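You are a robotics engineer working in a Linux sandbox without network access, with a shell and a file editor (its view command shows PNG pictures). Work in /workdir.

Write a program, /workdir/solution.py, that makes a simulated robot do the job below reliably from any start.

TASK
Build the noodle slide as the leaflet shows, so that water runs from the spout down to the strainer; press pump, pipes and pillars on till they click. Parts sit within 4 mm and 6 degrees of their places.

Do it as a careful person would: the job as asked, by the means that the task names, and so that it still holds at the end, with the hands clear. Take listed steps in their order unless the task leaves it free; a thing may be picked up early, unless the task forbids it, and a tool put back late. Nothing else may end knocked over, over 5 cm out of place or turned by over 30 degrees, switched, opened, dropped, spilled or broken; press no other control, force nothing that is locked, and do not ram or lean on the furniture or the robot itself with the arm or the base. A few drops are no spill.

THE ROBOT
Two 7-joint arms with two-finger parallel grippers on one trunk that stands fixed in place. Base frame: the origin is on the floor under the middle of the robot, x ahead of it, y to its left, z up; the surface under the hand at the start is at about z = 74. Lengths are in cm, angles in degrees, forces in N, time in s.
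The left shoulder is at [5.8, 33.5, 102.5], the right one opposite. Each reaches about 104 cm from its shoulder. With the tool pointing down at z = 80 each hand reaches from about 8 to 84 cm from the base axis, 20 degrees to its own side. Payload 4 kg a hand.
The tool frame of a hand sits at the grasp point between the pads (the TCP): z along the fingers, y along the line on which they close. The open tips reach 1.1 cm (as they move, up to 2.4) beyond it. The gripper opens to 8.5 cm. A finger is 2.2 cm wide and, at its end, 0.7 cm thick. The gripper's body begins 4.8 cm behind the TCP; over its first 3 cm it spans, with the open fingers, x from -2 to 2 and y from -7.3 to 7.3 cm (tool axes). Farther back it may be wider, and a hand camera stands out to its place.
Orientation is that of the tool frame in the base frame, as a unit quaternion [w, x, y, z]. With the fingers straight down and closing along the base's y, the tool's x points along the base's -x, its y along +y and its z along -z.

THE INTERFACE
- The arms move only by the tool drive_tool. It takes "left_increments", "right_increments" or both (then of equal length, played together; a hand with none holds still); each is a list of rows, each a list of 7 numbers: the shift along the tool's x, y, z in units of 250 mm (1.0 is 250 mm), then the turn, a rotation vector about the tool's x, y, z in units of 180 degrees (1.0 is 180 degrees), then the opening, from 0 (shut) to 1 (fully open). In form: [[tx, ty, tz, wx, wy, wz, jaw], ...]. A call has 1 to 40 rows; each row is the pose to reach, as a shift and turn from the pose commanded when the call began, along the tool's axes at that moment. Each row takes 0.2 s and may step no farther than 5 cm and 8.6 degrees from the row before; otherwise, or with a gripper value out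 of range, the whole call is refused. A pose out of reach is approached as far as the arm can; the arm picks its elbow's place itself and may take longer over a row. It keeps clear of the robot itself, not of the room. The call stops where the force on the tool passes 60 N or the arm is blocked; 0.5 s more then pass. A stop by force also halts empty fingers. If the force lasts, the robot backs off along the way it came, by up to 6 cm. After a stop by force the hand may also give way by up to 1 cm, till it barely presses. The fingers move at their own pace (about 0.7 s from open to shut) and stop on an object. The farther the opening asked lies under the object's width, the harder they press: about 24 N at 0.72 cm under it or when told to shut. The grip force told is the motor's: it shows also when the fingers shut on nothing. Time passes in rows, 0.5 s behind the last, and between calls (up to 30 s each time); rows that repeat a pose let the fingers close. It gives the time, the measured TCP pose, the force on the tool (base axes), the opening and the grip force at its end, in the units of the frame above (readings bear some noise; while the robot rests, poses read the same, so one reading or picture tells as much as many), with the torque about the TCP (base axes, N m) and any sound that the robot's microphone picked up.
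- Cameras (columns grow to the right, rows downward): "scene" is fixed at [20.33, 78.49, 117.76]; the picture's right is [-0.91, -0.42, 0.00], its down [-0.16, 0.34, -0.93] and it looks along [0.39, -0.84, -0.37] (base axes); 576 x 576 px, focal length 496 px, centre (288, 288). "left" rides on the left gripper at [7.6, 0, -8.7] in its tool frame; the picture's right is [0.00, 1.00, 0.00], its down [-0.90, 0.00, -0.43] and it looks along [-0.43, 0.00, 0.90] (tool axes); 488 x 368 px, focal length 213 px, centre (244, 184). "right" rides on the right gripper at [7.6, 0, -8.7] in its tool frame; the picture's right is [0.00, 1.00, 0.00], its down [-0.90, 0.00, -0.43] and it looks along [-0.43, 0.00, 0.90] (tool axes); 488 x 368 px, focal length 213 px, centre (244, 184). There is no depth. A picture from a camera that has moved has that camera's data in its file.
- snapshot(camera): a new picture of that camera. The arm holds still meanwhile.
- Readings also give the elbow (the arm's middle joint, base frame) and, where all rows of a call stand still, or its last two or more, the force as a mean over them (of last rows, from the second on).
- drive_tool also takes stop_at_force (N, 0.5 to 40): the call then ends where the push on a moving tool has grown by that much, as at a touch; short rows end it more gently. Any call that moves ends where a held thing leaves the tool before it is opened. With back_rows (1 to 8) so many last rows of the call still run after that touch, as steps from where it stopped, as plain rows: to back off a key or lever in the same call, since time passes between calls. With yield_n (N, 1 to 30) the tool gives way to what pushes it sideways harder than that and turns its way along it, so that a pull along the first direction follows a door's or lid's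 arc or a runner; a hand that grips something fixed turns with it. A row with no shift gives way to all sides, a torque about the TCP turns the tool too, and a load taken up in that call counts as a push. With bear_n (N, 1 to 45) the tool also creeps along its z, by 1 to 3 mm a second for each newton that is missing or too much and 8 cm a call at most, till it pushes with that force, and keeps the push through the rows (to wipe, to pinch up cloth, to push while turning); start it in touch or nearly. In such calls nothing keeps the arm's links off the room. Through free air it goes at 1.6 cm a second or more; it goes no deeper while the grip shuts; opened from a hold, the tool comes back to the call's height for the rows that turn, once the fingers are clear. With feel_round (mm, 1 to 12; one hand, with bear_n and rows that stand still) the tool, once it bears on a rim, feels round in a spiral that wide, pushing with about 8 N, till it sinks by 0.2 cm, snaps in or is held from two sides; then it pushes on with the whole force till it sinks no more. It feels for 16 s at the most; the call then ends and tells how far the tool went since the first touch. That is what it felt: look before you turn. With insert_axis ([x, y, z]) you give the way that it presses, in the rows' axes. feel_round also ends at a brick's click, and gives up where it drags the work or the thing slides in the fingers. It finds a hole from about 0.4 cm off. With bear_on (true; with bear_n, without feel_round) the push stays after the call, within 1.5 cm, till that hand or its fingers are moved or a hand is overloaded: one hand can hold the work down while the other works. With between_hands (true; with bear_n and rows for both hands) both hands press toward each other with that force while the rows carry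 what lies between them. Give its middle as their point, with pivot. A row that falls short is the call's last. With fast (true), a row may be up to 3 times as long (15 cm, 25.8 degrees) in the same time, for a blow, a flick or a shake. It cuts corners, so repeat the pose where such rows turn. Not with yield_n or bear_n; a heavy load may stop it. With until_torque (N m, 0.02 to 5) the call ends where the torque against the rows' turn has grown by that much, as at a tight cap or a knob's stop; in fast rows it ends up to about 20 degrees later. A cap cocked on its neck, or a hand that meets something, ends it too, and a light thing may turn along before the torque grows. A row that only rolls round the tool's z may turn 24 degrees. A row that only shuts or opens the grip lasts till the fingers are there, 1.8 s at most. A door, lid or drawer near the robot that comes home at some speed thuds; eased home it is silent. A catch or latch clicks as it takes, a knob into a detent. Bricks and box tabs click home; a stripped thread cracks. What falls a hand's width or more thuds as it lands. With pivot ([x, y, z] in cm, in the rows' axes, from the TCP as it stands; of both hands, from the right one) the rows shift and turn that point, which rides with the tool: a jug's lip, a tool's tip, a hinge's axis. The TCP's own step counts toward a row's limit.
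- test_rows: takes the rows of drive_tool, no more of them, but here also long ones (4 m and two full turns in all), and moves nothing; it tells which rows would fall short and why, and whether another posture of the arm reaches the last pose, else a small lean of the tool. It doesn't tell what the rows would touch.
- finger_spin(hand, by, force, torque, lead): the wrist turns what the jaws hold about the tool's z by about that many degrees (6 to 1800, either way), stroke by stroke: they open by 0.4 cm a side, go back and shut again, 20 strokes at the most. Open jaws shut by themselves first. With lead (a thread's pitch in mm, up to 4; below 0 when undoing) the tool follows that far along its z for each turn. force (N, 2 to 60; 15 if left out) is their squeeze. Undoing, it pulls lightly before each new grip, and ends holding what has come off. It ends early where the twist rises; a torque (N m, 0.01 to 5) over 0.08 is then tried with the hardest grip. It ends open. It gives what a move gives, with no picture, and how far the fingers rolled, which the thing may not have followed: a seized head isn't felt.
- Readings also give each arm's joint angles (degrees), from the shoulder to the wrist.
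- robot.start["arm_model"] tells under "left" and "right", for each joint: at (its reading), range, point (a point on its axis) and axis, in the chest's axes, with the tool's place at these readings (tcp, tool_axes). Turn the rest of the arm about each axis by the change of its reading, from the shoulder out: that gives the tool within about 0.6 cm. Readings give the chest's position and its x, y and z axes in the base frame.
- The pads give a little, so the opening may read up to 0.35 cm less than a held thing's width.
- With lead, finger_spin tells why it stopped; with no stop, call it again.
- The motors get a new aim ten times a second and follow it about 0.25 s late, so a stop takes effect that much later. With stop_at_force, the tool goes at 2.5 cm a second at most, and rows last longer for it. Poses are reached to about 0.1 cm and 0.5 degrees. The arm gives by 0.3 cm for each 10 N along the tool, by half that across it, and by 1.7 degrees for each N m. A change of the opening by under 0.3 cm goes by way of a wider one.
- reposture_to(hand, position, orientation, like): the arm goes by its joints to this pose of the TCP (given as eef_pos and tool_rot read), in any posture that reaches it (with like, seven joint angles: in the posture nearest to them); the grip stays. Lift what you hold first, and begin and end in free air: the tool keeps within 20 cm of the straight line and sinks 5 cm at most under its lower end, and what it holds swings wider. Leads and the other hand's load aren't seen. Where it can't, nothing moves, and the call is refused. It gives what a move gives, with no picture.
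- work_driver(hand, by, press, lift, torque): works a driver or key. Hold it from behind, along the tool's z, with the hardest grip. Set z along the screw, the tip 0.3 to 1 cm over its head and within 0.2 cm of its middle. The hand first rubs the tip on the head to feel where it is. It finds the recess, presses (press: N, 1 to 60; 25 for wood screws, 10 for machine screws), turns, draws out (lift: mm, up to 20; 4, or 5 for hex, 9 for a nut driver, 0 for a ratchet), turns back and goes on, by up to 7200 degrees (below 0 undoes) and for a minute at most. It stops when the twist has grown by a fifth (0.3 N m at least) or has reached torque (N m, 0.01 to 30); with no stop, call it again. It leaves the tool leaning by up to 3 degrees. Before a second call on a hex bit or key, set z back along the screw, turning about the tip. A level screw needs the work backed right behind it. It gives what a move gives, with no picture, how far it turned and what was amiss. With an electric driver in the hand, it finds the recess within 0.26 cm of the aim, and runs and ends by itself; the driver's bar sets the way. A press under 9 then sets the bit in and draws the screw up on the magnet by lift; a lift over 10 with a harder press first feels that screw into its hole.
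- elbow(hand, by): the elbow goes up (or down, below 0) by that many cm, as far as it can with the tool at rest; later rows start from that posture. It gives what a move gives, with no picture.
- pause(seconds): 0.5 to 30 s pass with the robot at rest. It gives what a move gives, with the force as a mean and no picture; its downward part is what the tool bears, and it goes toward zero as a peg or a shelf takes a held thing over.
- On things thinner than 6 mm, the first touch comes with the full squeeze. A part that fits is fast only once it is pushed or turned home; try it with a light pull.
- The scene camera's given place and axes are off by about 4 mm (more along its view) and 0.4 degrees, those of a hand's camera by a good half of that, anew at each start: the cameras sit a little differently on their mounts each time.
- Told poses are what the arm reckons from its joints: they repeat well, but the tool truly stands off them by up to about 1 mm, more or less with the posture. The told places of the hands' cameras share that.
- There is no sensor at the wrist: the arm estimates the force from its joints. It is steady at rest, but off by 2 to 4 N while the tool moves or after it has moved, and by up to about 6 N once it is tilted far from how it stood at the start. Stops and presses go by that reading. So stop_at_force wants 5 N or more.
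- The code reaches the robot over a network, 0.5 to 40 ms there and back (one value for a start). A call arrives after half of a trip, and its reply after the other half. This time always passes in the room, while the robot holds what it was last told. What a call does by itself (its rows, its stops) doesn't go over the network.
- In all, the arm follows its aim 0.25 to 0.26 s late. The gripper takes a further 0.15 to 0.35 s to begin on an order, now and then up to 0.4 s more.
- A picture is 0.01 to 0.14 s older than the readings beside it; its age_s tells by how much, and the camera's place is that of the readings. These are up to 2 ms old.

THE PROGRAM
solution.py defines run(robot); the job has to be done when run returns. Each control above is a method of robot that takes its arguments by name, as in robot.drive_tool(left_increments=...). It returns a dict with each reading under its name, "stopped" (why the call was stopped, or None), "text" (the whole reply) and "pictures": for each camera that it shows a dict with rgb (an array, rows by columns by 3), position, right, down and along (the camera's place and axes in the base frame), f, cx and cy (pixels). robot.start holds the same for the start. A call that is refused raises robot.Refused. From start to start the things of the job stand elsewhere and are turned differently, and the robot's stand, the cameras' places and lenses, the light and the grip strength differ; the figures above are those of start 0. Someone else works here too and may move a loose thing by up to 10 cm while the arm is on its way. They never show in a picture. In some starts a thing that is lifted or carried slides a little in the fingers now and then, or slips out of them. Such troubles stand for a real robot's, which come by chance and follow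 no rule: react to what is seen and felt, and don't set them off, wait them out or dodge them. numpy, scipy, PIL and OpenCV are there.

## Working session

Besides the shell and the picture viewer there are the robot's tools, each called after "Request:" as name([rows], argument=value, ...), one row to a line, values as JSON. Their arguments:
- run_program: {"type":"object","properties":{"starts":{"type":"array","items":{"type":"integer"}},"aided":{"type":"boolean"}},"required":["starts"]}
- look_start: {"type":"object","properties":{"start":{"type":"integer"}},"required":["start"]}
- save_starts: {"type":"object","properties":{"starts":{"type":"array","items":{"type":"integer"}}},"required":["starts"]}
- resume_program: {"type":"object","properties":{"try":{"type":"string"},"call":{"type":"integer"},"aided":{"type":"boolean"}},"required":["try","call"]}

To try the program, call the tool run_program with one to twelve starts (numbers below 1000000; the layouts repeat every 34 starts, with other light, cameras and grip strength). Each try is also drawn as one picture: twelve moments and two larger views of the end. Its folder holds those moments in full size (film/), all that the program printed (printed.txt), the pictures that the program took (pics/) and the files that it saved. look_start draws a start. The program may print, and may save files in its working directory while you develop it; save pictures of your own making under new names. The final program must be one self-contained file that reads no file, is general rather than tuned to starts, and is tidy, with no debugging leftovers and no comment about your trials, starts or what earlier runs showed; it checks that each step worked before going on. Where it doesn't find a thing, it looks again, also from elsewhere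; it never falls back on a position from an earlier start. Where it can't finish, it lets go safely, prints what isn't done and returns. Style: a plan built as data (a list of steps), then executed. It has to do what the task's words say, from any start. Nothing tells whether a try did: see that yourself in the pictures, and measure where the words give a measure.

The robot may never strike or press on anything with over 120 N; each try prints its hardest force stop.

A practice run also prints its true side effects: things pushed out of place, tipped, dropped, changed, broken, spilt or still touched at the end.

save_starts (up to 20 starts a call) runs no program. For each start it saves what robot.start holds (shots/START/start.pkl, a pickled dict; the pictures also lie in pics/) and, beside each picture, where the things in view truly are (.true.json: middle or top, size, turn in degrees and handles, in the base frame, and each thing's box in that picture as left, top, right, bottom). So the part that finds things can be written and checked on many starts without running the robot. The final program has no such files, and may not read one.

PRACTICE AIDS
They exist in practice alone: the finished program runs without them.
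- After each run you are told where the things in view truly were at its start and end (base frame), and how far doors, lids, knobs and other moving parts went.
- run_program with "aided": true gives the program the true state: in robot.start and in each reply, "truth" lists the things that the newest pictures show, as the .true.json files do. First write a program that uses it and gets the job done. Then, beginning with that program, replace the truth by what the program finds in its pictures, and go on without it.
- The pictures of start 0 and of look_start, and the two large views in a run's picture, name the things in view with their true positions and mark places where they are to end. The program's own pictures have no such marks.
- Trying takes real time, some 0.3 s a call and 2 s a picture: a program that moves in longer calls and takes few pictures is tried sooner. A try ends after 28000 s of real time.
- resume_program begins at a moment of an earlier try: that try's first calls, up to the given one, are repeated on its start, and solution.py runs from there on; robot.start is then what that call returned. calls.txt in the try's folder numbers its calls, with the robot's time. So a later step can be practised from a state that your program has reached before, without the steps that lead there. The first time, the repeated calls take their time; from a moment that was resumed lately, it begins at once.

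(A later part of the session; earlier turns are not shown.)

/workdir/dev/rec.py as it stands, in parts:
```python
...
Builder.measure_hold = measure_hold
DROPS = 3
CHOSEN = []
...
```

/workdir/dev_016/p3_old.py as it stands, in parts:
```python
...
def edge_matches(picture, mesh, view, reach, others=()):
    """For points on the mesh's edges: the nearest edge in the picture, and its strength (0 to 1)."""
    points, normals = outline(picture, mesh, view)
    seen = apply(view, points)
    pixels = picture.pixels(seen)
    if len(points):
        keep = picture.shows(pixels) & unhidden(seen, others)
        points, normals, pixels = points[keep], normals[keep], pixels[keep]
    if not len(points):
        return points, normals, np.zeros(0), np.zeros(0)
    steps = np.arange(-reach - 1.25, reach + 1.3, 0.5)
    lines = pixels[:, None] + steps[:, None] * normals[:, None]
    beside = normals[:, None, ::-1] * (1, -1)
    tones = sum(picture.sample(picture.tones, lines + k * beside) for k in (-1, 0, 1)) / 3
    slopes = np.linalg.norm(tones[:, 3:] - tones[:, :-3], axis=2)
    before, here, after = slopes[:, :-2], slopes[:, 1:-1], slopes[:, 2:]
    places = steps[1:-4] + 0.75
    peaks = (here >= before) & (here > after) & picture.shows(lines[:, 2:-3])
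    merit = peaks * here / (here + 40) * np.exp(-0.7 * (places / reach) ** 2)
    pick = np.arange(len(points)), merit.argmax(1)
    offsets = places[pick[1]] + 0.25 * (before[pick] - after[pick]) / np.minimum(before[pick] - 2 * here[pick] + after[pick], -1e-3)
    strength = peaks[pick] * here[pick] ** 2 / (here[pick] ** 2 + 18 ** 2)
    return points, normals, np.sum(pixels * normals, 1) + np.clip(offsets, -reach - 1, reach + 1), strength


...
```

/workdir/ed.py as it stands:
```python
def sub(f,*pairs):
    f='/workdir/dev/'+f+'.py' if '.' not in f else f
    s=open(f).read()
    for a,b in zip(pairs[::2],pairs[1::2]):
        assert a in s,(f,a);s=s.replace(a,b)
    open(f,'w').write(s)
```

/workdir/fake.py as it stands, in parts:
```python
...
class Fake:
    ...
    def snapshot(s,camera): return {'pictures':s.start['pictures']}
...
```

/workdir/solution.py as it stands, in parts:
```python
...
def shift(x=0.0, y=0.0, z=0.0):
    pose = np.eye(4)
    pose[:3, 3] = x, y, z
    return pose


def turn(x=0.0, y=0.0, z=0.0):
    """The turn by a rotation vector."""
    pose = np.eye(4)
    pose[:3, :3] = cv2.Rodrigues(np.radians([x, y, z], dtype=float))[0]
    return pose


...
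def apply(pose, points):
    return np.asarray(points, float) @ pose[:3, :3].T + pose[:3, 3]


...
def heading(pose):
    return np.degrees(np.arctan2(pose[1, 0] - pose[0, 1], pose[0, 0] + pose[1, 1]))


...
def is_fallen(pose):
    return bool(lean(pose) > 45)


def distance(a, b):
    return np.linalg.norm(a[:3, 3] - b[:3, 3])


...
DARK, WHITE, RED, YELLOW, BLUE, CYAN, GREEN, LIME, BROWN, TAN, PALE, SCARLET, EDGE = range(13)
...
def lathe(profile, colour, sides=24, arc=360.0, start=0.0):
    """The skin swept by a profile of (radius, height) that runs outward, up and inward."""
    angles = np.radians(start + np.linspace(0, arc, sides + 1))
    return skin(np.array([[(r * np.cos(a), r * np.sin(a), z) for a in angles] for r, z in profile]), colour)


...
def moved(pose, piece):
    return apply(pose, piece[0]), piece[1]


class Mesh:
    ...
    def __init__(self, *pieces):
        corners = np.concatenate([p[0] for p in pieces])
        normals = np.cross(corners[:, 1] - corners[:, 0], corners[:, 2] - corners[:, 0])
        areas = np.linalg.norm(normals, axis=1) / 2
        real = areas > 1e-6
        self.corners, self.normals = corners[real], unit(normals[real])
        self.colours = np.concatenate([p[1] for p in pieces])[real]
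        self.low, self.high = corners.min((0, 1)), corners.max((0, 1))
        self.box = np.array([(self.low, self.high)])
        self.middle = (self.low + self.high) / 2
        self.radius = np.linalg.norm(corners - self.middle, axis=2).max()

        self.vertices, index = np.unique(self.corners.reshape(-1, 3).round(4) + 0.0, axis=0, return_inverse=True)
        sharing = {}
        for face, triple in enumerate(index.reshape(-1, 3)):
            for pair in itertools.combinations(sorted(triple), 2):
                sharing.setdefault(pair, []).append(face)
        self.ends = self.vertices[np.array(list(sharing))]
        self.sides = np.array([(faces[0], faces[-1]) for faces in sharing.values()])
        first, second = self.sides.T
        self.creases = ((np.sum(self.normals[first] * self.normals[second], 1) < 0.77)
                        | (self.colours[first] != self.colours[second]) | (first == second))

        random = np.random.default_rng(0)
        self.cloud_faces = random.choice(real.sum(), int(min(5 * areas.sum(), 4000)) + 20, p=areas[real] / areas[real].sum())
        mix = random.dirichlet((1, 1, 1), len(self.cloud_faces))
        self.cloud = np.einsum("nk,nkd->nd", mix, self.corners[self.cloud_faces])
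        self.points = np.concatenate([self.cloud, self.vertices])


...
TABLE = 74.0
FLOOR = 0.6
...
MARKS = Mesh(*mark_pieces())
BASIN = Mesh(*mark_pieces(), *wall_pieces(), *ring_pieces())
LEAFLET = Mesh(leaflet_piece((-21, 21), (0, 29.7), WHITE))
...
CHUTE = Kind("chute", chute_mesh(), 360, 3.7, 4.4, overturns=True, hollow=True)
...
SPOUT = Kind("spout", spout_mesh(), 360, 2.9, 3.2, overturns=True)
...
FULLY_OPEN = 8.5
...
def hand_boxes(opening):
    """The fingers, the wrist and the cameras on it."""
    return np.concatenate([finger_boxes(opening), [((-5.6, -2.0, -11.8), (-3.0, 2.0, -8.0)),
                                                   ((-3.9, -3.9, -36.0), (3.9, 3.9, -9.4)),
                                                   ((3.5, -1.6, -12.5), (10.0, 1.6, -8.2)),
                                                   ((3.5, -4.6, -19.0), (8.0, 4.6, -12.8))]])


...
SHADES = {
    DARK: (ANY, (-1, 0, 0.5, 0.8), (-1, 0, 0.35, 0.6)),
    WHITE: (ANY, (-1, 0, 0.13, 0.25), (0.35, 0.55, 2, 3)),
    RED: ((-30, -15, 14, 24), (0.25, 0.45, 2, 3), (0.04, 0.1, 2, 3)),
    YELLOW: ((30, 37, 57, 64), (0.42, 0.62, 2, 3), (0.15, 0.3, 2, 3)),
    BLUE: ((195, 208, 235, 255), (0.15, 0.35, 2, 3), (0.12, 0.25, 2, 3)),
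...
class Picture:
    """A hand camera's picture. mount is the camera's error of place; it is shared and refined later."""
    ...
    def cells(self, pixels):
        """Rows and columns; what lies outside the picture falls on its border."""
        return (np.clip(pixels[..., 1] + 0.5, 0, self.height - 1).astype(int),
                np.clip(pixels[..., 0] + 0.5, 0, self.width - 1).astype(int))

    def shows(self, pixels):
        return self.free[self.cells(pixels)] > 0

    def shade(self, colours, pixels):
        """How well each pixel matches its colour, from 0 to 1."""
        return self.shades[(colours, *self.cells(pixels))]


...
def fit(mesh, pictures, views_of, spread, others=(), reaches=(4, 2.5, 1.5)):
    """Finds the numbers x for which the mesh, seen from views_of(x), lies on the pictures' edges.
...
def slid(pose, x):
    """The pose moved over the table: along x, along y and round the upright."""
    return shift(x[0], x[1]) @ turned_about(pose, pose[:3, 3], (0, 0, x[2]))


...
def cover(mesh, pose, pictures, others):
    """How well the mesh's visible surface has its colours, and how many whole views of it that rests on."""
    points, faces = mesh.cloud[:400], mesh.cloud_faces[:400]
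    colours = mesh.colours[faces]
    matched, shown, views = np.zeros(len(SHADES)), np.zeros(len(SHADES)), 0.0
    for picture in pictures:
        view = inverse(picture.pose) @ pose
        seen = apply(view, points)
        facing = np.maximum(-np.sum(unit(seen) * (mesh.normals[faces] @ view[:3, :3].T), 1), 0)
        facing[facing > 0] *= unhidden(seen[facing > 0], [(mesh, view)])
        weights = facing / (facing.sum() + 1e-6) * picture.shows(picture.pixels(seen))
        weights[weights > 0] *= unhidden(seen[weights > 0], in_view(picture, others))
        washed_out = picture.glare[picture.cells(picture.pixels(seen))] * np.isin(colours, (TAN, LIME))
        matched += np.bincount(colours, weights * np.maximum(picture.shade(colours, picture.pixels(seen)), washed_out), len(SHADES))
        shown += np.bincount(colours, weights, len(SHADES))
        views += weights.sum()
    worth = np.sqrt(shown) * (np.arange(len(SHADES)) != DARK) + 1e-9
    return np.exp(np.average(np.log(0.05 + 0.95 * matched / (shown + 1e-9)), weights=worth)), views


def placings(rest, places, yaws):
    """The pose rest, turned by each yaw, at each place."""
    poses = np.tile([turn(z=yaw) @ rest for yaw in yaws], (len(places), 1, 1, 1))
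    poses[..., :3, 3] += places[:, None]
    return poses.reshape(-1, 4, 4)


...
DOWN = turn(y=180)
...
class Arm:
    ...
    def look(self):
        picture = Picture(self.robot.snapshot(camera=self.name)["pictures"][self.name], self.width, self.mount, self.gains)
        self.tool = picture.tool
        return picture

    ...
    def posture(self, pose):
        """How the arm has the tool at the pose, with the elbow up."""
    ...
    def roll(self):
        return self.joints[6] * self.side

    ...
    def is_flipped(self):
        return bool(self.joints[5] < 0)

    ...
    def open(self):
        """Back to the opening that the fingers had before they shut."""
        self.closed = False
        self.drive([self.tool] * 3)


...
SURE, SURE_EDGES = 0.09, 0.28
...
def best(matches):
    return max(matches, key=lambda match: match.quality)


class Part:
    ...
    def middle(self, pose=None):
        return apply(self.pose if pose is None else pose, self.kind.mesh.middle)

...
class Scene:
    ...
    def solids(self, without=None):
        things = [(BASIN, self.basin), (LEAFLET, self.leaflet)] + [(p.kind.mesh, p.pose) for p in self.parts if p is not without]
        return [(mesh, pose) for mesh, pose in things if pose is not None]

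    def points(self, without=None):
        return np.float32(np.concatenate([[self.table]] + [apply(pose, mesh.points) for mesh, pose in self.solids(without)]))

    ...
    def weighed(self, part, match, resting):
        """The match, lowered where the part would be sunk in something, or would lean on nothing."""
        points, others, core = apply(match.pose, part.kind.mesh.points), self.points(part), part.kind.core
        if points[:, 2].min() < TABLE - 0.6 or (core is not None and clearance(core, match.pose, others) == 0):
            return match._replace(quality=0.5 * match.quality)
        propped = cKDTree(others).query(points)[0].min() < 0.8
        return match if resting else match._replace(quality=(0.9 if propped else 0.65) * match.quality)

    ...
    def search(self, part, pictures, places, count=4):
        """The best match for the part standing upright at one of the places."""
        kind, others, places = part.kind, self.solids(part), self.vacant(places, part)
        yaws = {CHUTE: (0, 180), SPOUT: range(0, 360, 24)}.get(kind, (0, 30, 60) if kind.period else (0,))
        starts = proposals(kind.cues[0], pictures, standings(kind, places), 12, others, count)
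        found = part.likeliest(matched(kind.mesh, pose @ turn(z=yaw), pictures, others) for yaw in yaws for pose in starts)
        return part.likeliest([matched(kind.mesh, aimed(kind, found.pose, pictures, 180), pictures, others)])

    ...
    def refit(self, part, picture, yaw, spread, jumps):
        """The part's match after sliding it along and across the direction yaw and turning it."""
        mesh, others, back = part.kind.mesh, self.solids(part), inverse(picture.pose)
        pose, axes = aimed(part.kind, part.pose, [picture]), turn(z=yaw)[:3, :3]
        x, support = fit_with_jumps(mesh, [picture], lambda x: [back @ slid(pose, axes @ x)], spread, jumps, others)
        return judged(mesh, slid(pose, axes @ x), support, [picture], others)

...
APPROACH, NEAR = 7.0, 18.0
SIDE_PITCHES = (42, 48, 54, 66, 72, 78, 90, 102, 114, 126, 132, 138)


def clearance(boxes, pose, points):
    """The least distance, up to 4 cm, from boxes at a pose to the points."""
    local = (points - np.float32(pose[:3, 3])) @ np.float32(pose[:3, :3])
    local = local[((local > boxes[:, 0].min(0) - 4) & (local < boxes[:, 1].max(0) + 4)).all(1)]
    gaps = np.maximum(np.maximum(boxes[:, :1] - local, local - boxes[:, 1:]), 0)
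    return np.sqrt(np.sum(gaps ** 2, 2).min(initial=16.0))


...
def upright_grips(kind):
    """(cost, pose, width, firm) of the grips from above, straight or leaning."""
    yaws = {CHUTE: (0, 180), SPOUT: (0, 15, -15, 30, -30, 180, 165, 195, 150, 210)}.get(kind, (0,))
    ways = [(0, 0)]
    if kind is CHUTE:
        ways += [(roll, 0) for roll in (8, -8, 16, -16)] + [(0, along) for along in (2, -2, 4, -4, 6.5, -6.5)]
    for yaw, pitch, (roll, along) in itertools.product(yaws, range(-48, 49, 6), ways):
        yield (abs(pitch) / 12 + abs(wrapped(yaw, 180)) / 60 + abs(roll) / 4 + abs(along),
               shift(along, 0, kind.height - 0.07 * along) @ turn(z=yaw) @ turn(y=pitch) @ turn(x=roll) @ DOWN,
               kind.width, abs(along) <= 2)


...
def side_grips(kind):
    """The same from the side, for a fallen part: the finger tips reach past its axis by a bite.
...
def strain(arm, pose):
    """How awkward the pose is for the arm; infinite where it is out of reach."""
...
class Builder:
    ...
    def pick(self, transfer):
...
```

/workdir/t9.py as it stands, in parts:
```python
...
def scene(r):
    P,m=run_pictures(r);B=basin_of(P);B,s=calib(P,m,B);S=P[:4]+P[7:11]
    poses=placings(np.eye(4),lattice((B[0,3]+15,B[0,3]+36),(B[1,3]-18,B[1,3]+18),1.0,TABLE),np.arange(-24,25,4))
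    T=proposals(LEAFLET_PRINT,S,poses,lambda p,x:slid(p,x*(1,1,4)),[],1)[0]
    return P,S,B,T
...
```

```bash
cd /workdir; for f in dev/p?_*.py; do awk -v f=$f 'length>120{print f":"NR": "$0}' $f; done
```

```text
dev/p1_shapes.py:155:         self.cloud_faces = random.choice(real.sum(), int(min(5 * areas.sum(), 4000)) + 20, p=areas[real] / areas[real].sum())
dev/p2_kit.py:27:     return Mesh(lathe([(0, 0), (0.65, 0), (1.82, 0), (1.82, 3.25), (1.6, 3.48), (0.63, 3.48), (0.63, 4.78), (0.42, 4.78),
dev/p2_kit.py:70:     return [moved(shift(*place, FLOOR), lathe([(inner + 0.35, 0), (inner + 0.35, 0.55), (inner, 0.55), (inner, 0)], DARK))
dev/p2_kit.py:113:         self.core = None if hollow else np.array([[(-0.35 * width, -0.35 * width, 1.5), (0.35 * width, 0.35 * width, height)]])
dev/p3_sight.py:220:     offsets = places[pick[1]] + 0.25 * (before[pick] - after[pick]) / np.minimum(before[pick] - 2 * here[pick] + after[pick], -1e-3)
dev/p4_search.py:84:         matched += np.bincount(colours, weights * np.maximum(picture.shade(colours, picture.pixels(seen)), washed_out), len(SHADES))
dev/p5_arm.py:51:         picture = Picture(self.robot.snapshot(camera=self.name)["pictures"][self.name], self.width, self.mount, self.gains)
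dev/p5_arm.py:93:             rolls = np.unwrap([self.roll()] + [posture.roll + 180 * self.is_flipped() for posture in postures], period=360)
dev/p5_arm.py:95:             ways.append((max(abs(rolls[-1]), 150) + 0.15 * abs(yaw) + min(straits, 40) + 5 * righting + 0.01 * straits, poses[1:]))
dev/p6_scene.py:68:     return placings(np.eye(4), places[::3], np.arange(0, 180, 15)) if kind is CHUTE else placings(np.eye(4), places, [0])
dev/p6_scene.py:108:         things = [(BASIN, self.basin), (LEAFLET, self.leaflet)] + [(p.kind.mesh, p.pose) for p in self.parts if p is not without]
dev/p6_scene.py:112:         return np.float32(np.concatenate([[self.table]] + [apply(pose, mesh.points) for mesh, pose in self.solids(without)]))
dev/p6_scene.py:124:         above = [part for part in self.parts if part.step and part.kind in (CHUTE, SPOUT) and part.middle()[2] > stray.middle()[2]]
dev/p6_scene.py:190:         x, support = fit_with_jumps(mesh, pictures, lambda x: backs @ slid(self.basin, x), (0.2, 0.2, 0.3), (0.4, 0.4, 0), others)
dev/p6_scene.py:200:             return [inverse(picture.told @ twist(x[6 * hand:])) @ slid(self.basin, x[12:]) for picture, hand in zip(pictures, hands)]
dev/p6_scene.py:202:         x, _ = fit(MARKS, pictures, views_of, ([0.2] * 3 + [0.3] * 3) * 2 + [0.5, 0.5, 1], self.solids()[1:], (5, 3, 2, 1.5))
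dev/p6_scene.py:216:         found = part.likeliest(matched(kind.mesh, pose @ turn(z=yaw), pictures, others) for yaw in yaws for pose in starts)
dev/p6_scene.py:226:         rest = max((rest @ turn(z=spin) for rest in kind.rests for spin in kind.spins), key=lambda rest: rest[2, :3] @ pose[2, :3])
dev/p6_scene.py:275:                     part.quality, _, part.pose = best([self.weighed(part, found, True), self.search(part, pictures, places, 2),
dev/p6_scene.py:290:             if other.quality > 1.5 * max(found.quality, SURE) and (distance(other.pose, found.pose) > 1 or found.quality < SURE):
dev/p7_plan.py:5: Grip = namedtuple("Grip", "cost pose width opening firm")  # pose: of the tool, in the part's frame; firm: fit for pressing
dev/p7_plan.py:55:     for yaw, height, pitch, sign, bite in itertools.product(yaws, heights, SIDE_PITCHES, (1, -1), (1.6, 1.1, 0.7, 0.35, 0)):
dev/p7_plan.py:70:         ways = side_grips(part.kind) * is_fallen(part.pose) + [(cost, pose, width, False) for cost, pose, width, _ in ways]
dev/p7_plan.py:71:     return sorted((Grip(cost + 2 * (1.5 - spare) + whim * random.random(), pose, width, min(width + spare, FULLY_OPEN), firm)
dev/p7_plan.py:124:             if (firm and not grip.firm) or min(strain(arm, goal @ turn(z=spin) @ grip.pose) for spin in part.kind.spins) >= room:
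dev/p7_plan.py:223:         for tips, pitch, yaw, arm in itertools.product(touches, (0, 12, -12, 24, -24, 36, -36, 48, -48), range(0, 360, 30), arms):
dev/p8_build.py:142:         found = self.scene.refit(part, arm.look(), heading(arm.tool @ DOWN), (0.2, 0.1, 4 if kind is SPOUT else 1), (0.35, 0, 0))
dev/p8_build.py:232:             elif arm.closed or clearance(hand_boxes(arm.width), arm.tool, self.scene.points()) < 2 or arm.tool[2, 3] < TABLE + 8:
```

```bash
cd /workdir; rm -rf dev_044; cp -r dev dev_044; cat > e.py <<'EOF'
from ed import sub
sub('p1_shapes',
'''        self.cloud_faces = random.choice(real.sum(), int(min(5 * areas.sum(), 4000)) + 20, p=areas[real] / areas[real].sum())
''','''        count = int(min(5 * areas.sum(), 4000)) + 20
        self.cloud_faces = random.choice(real.sum(), count, p=areas[real] / areas[real].sum())
''',
'mix = random.dirichlet((1, 1, 1), len(self.cloud_faces))','mix = random.dirichlet((1, 1, 1), count)')
sub('p2_kit',
'''(0.63, 3.48), (0.63, 4.78), (0.42, 4.78),
                       (0.42, 3.5), (0, 3.5)]''','''(0.63, 3.48), (0.63, 4.78),
                       (0.42, 4.78), (0.42, 3.5), (0, 3.5)]''',
'''    return [moved(shift(*place, FLOOR), lathe([(inner + 0.35, 0), (inner + 0.35, 0.55), (inner, 0.55), (inner, 0)], DARK))
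            for place, inner in (''','''    return [moved(shift(*place, FLOOR), lathe([(r + 0.35, 0), (r + 0.35, 0.55), (r, 0.55), (r, 0)], DARK))
            for place, r in (''',
'''        self.core = None if hollow else np.array([[(-0.35 * width, -0.35 * width, 1.5), (0.35 * width, 0.35 * width, height)]])
''','''        half = 0.35 * width
        self.core = None if hollow else np.array([[(-half, -half, 1.5), (half, half, height)]])
''')
sub('p3_sight',
'''    offsets = places[pick[1]] + 0.25 * (before[pick] - after[pick]) / np.minimum(before[pick] - 2 * here[pick] + after[pick], -1e-3)
''','''    curvature = np.minimum(before[pick] - 2 * here[pick] + after[pick], -1e-3)
    offsets = places[pick[1]] + 0.25 * (before[pick] - after[pick]) / curvature
''')
sub('p4_search',
'''        washed_out = picture.glare[picture.cells(picture.pixels(seen))] * np.isin(colours, (TAN, LIME))
        matched += np.bincount(colours, weights * np.maximum(picture.shade(colours, picture.pixels(seen)), washed_out), len(SHADES))
''','''        washed_out = picture.glare[picture.cells(pixels)] * np.isin(colours, (TAN, LIME))
        agreed += np.bincount(colours, weights * np.maximum(picture.shade(colours, pixels), washed_out), len(SHADES))
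''',
'''        seen = apply(view, points)
        facing''','''        seen = apply(view, points)
        pixels = picture.pixels(seen)
        facing''',
'picture.shows(picture.pixels(seen))','picture.shows(pixels)',
'    matched, shown, views =','    agreed, shown, views =',
'0.95 * matched /','0.95 * agreed /')
sub('p5_arm',
'''        picture = Picture(self.robot.snapshot(camera=self.name)["pictures"][self.name], self.width, self.mount, self.gains)
''','''        shot = self.robot.snapshot(camera=self.name)["pictures"][self.name]
        picture = Picture(shot, self.width, self.mount, self.gains)
''',
'''            rolls = np.unwrap([self.roll()] + [posture.roll + 180 * self.is_flipped() for posture in postures], period=360)
''','''            rolls = [self.roll()] + [posture.roll + 180 * self.is_flipped() for posture in postures]
            winding = max(abs(np.unwrap(rolls, period=360)[-1]), 150)
''',
'''ways.append((max(abs(rolls[-1]), 150) + 0.15''','''ways.append((winding + 0.15''')
sub('p6_scene',
'''    return placings(np.eye(4), places[::3], np.arange(0, 180, 15)) if kind is CHUTE else placings(np.eye(4), places, [0])
''','''    if kind is CHUTE:
        return placings(np.eye(4), places[::3], np.arange(0, 180, 15))
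    return placings(np.eye(4), places, [0])
''',
'''        things = [(BASIN, self.basin), (LEAFLET, self.leaflet)] + [(p.kind.mesh, p.pose) for p in self.parts if p is not without]
''','''        things = [(BASIN, self.basin), (LEAFLET, self.leaflet)]
        things += [(part.kind.mesh, part.pose) for part in self.parts if part is not without]
''',
'''        return np.float32(np.concatenate([[self.table]] + [apply(pose, mesh.points) for mesh, pose in self.solids(without)]))
''','''        clouds = [apply(pose, mesh.points) for mesh, pose in self.solids(without)]
        return np.float32(np.concatenate([[self.table], *clouds]))
''',
'''        above = [part for part in self.parts if part.step and part.kind in (CHUTE, SPOUT) and part.middle()[2] > stray.middle()[2]]
''','''        above = [part for part in self.parts
                 if part.step and part.kind in (CHUTE, SPOUT) and part.middle()[2] > stray.middle()[2]]
''',
'''lambda x: backs @ slid(self.basin, x), (0.2, 0.2, 0.3), (0.4, 0.4, 0), others)
''','''lambda x: backs @ slid(self.basin, x),
                                    (0.2, 0.2, 0.3), (0.4, 0.4, 0), others)
''',
'''slid(self.basin, x[12:]) for picture, hand in zip(pictures, hands)]
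''','''slid(self.basin, x[12:])
                    for picture, hand in zip(pictures, hands)]
''',
'''        x, _ = fit(MARKS, pictures, views_of, ([0.2] * 3 + [0.3] * 3) * 2 + [0.5, 0.5, 1], self.solids()[1:], (5, 3, 2, 1.5))
''','''        spread = ([0.2] * 3 + [0.3] * 3) * 2 + [0.5, 0.5, 1]
        x, _ = fit(MARKS, pictures, views_of, spread, self.solids()[1:], (5, 3, 2, 1.5))
''',
'''pictures, others) for yaw in yaws for pose in starts)
''','''pictures, others)
                               for yaw in yaws for pose in starts)
''',
'''for spin in kind.spins), key=lambda rest: rest[2, :3] @ pose[2, :3])
''','''for spin in kind.spins),
                   key=lambda rest: rest[2, :3] @ pose[2, :3])
''',
'''best([self.weighed(part, found, True), self.search(part, pictures, places, 2),
''','''best([self.weighed(part, found, True),
                                                       self.search(part, pictures, places, 2),
''',
'''            if other.quality > 1.5 * max(found.quality, SURE) and (distance(other.pose, found.pose) > 1 or found.quality < SURE):
''','''            differs = distance(other.pose, found.pose) > 1 or found.quality < SURE
            if differs and other.quality > 1.5 * max(found.quality, SURE):
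''')
sub('p7_plan',
'''Grip = namedtuple("Grip", "cost pose width opening firm")  # pose: of the tool, in the part's frame; firm: fit for pressing
''','''# pose: of the tool, in the part's frame; firm: fit for pressing.
Grip = namedtuple("Grip", "cost pose width opening firm")
''',
'''SIDE_PITCHES = (42, 48, 54, 66, 72, 78, 90, 102, 114, 126, 132, 138)
''','''SIDE_PITCHES = (42, 48, 54, 66, 72, 78, 90, 102, 114, 126, 132, 138)
BITES = (1.6, 1.1, 0.7, 0.35, 0)
DRAG_PITCHES = (0, 12, -12, 24, -24, 36, -36, 48, -48)
''',
'SIDE_PITCHES, (1, -1), (1.6, 1.1, 0.7, 0.35, 0)):','SIDE_PITCHES, (1, -1), BITES):',
'''        ways = side_grips(part.kind) * is_fallen(part.pose) + [(cost, pose, width, False) for cost, pose, width, _ in ways]
    return sorted((Grip(cost + 2 * (1.5 - spare) + whim * random.random(), pose, width, min(width + spare, FULLY_OPEN), firm)
''','''        ways = [(cost, pose, width, False) for cost, pose, width, _ in ways]
    if is_fallen(part.pose):
        ways = side_grips(part.kind) + ways
    return sorted((Grip(cost + 2 * (1.5 - spare) + whim * random.random(), pose, width,
                        min(width + spare, FULLY_OPEN), firm)
''',
'''            if (firm and not grip.firm) or min(strain(arm, goal @ turn(z=spin) @ grip.pose) for spin in part.kind.spins) >= room:
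                continue
''','''            strains = (strain(arm, goal @ turn(z=spin) @ grip.pose) for spin in part.kind.spins)
            if (firm and not grip.firm) or min(strains) >= room:
                continue
''',
'itertools.product(touches, (0, 12, -12, 24, -24, 36, -36, 48, -48), range(0, 360, 30), arms)','itertools.product(touches, DRAG_PITCHES, range(0, 360, 30), arms)')
sub('p8_build',
'''        found = self.scene.refit(part, arm.look(), heading(arm.tool @ DOWN), (0.2, 0.1, 4 if kind is SPOUT else 1), (0.35, 0, 0))
''','''        spread = 0.2, 0.1, 4 if kind is SPOUT else 1
        found = self.scene.refit(part, arm.look(), heading(arm.tool @ DOWN), spread, (0.35, 0, 0))
''',
'''            elif arm.closed or clearance(hand_boxes(arm.width), arm.tool, self.scene.points()) < 2 or arm.tool[2, 3] < TABLE + 8:
''','''            elif (arm.closed or arm.tool[2, 3] < TABLE + 8
                  or clearance(hand_boxes(arm.width), arm.tool, self.scene.points()) < 2):
''')
EOF
python e.py;  for f in dev/p?_*.py; do awk -v f=$f 'length>120{print f":"NR": "$0}' $f; done; sed -i 's/^DROPS = 3/DROPS = 0/' dev/rec.py; ./mk.sh; python - <<'EOF'
s=open('/workdir/solution.py').read().split('\n')
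print([ (i+1,len(l)) for i,l in enumerate(s[:1810]) if len(l)>120])
EOF
```

```text
1910 solution.py
[]
```

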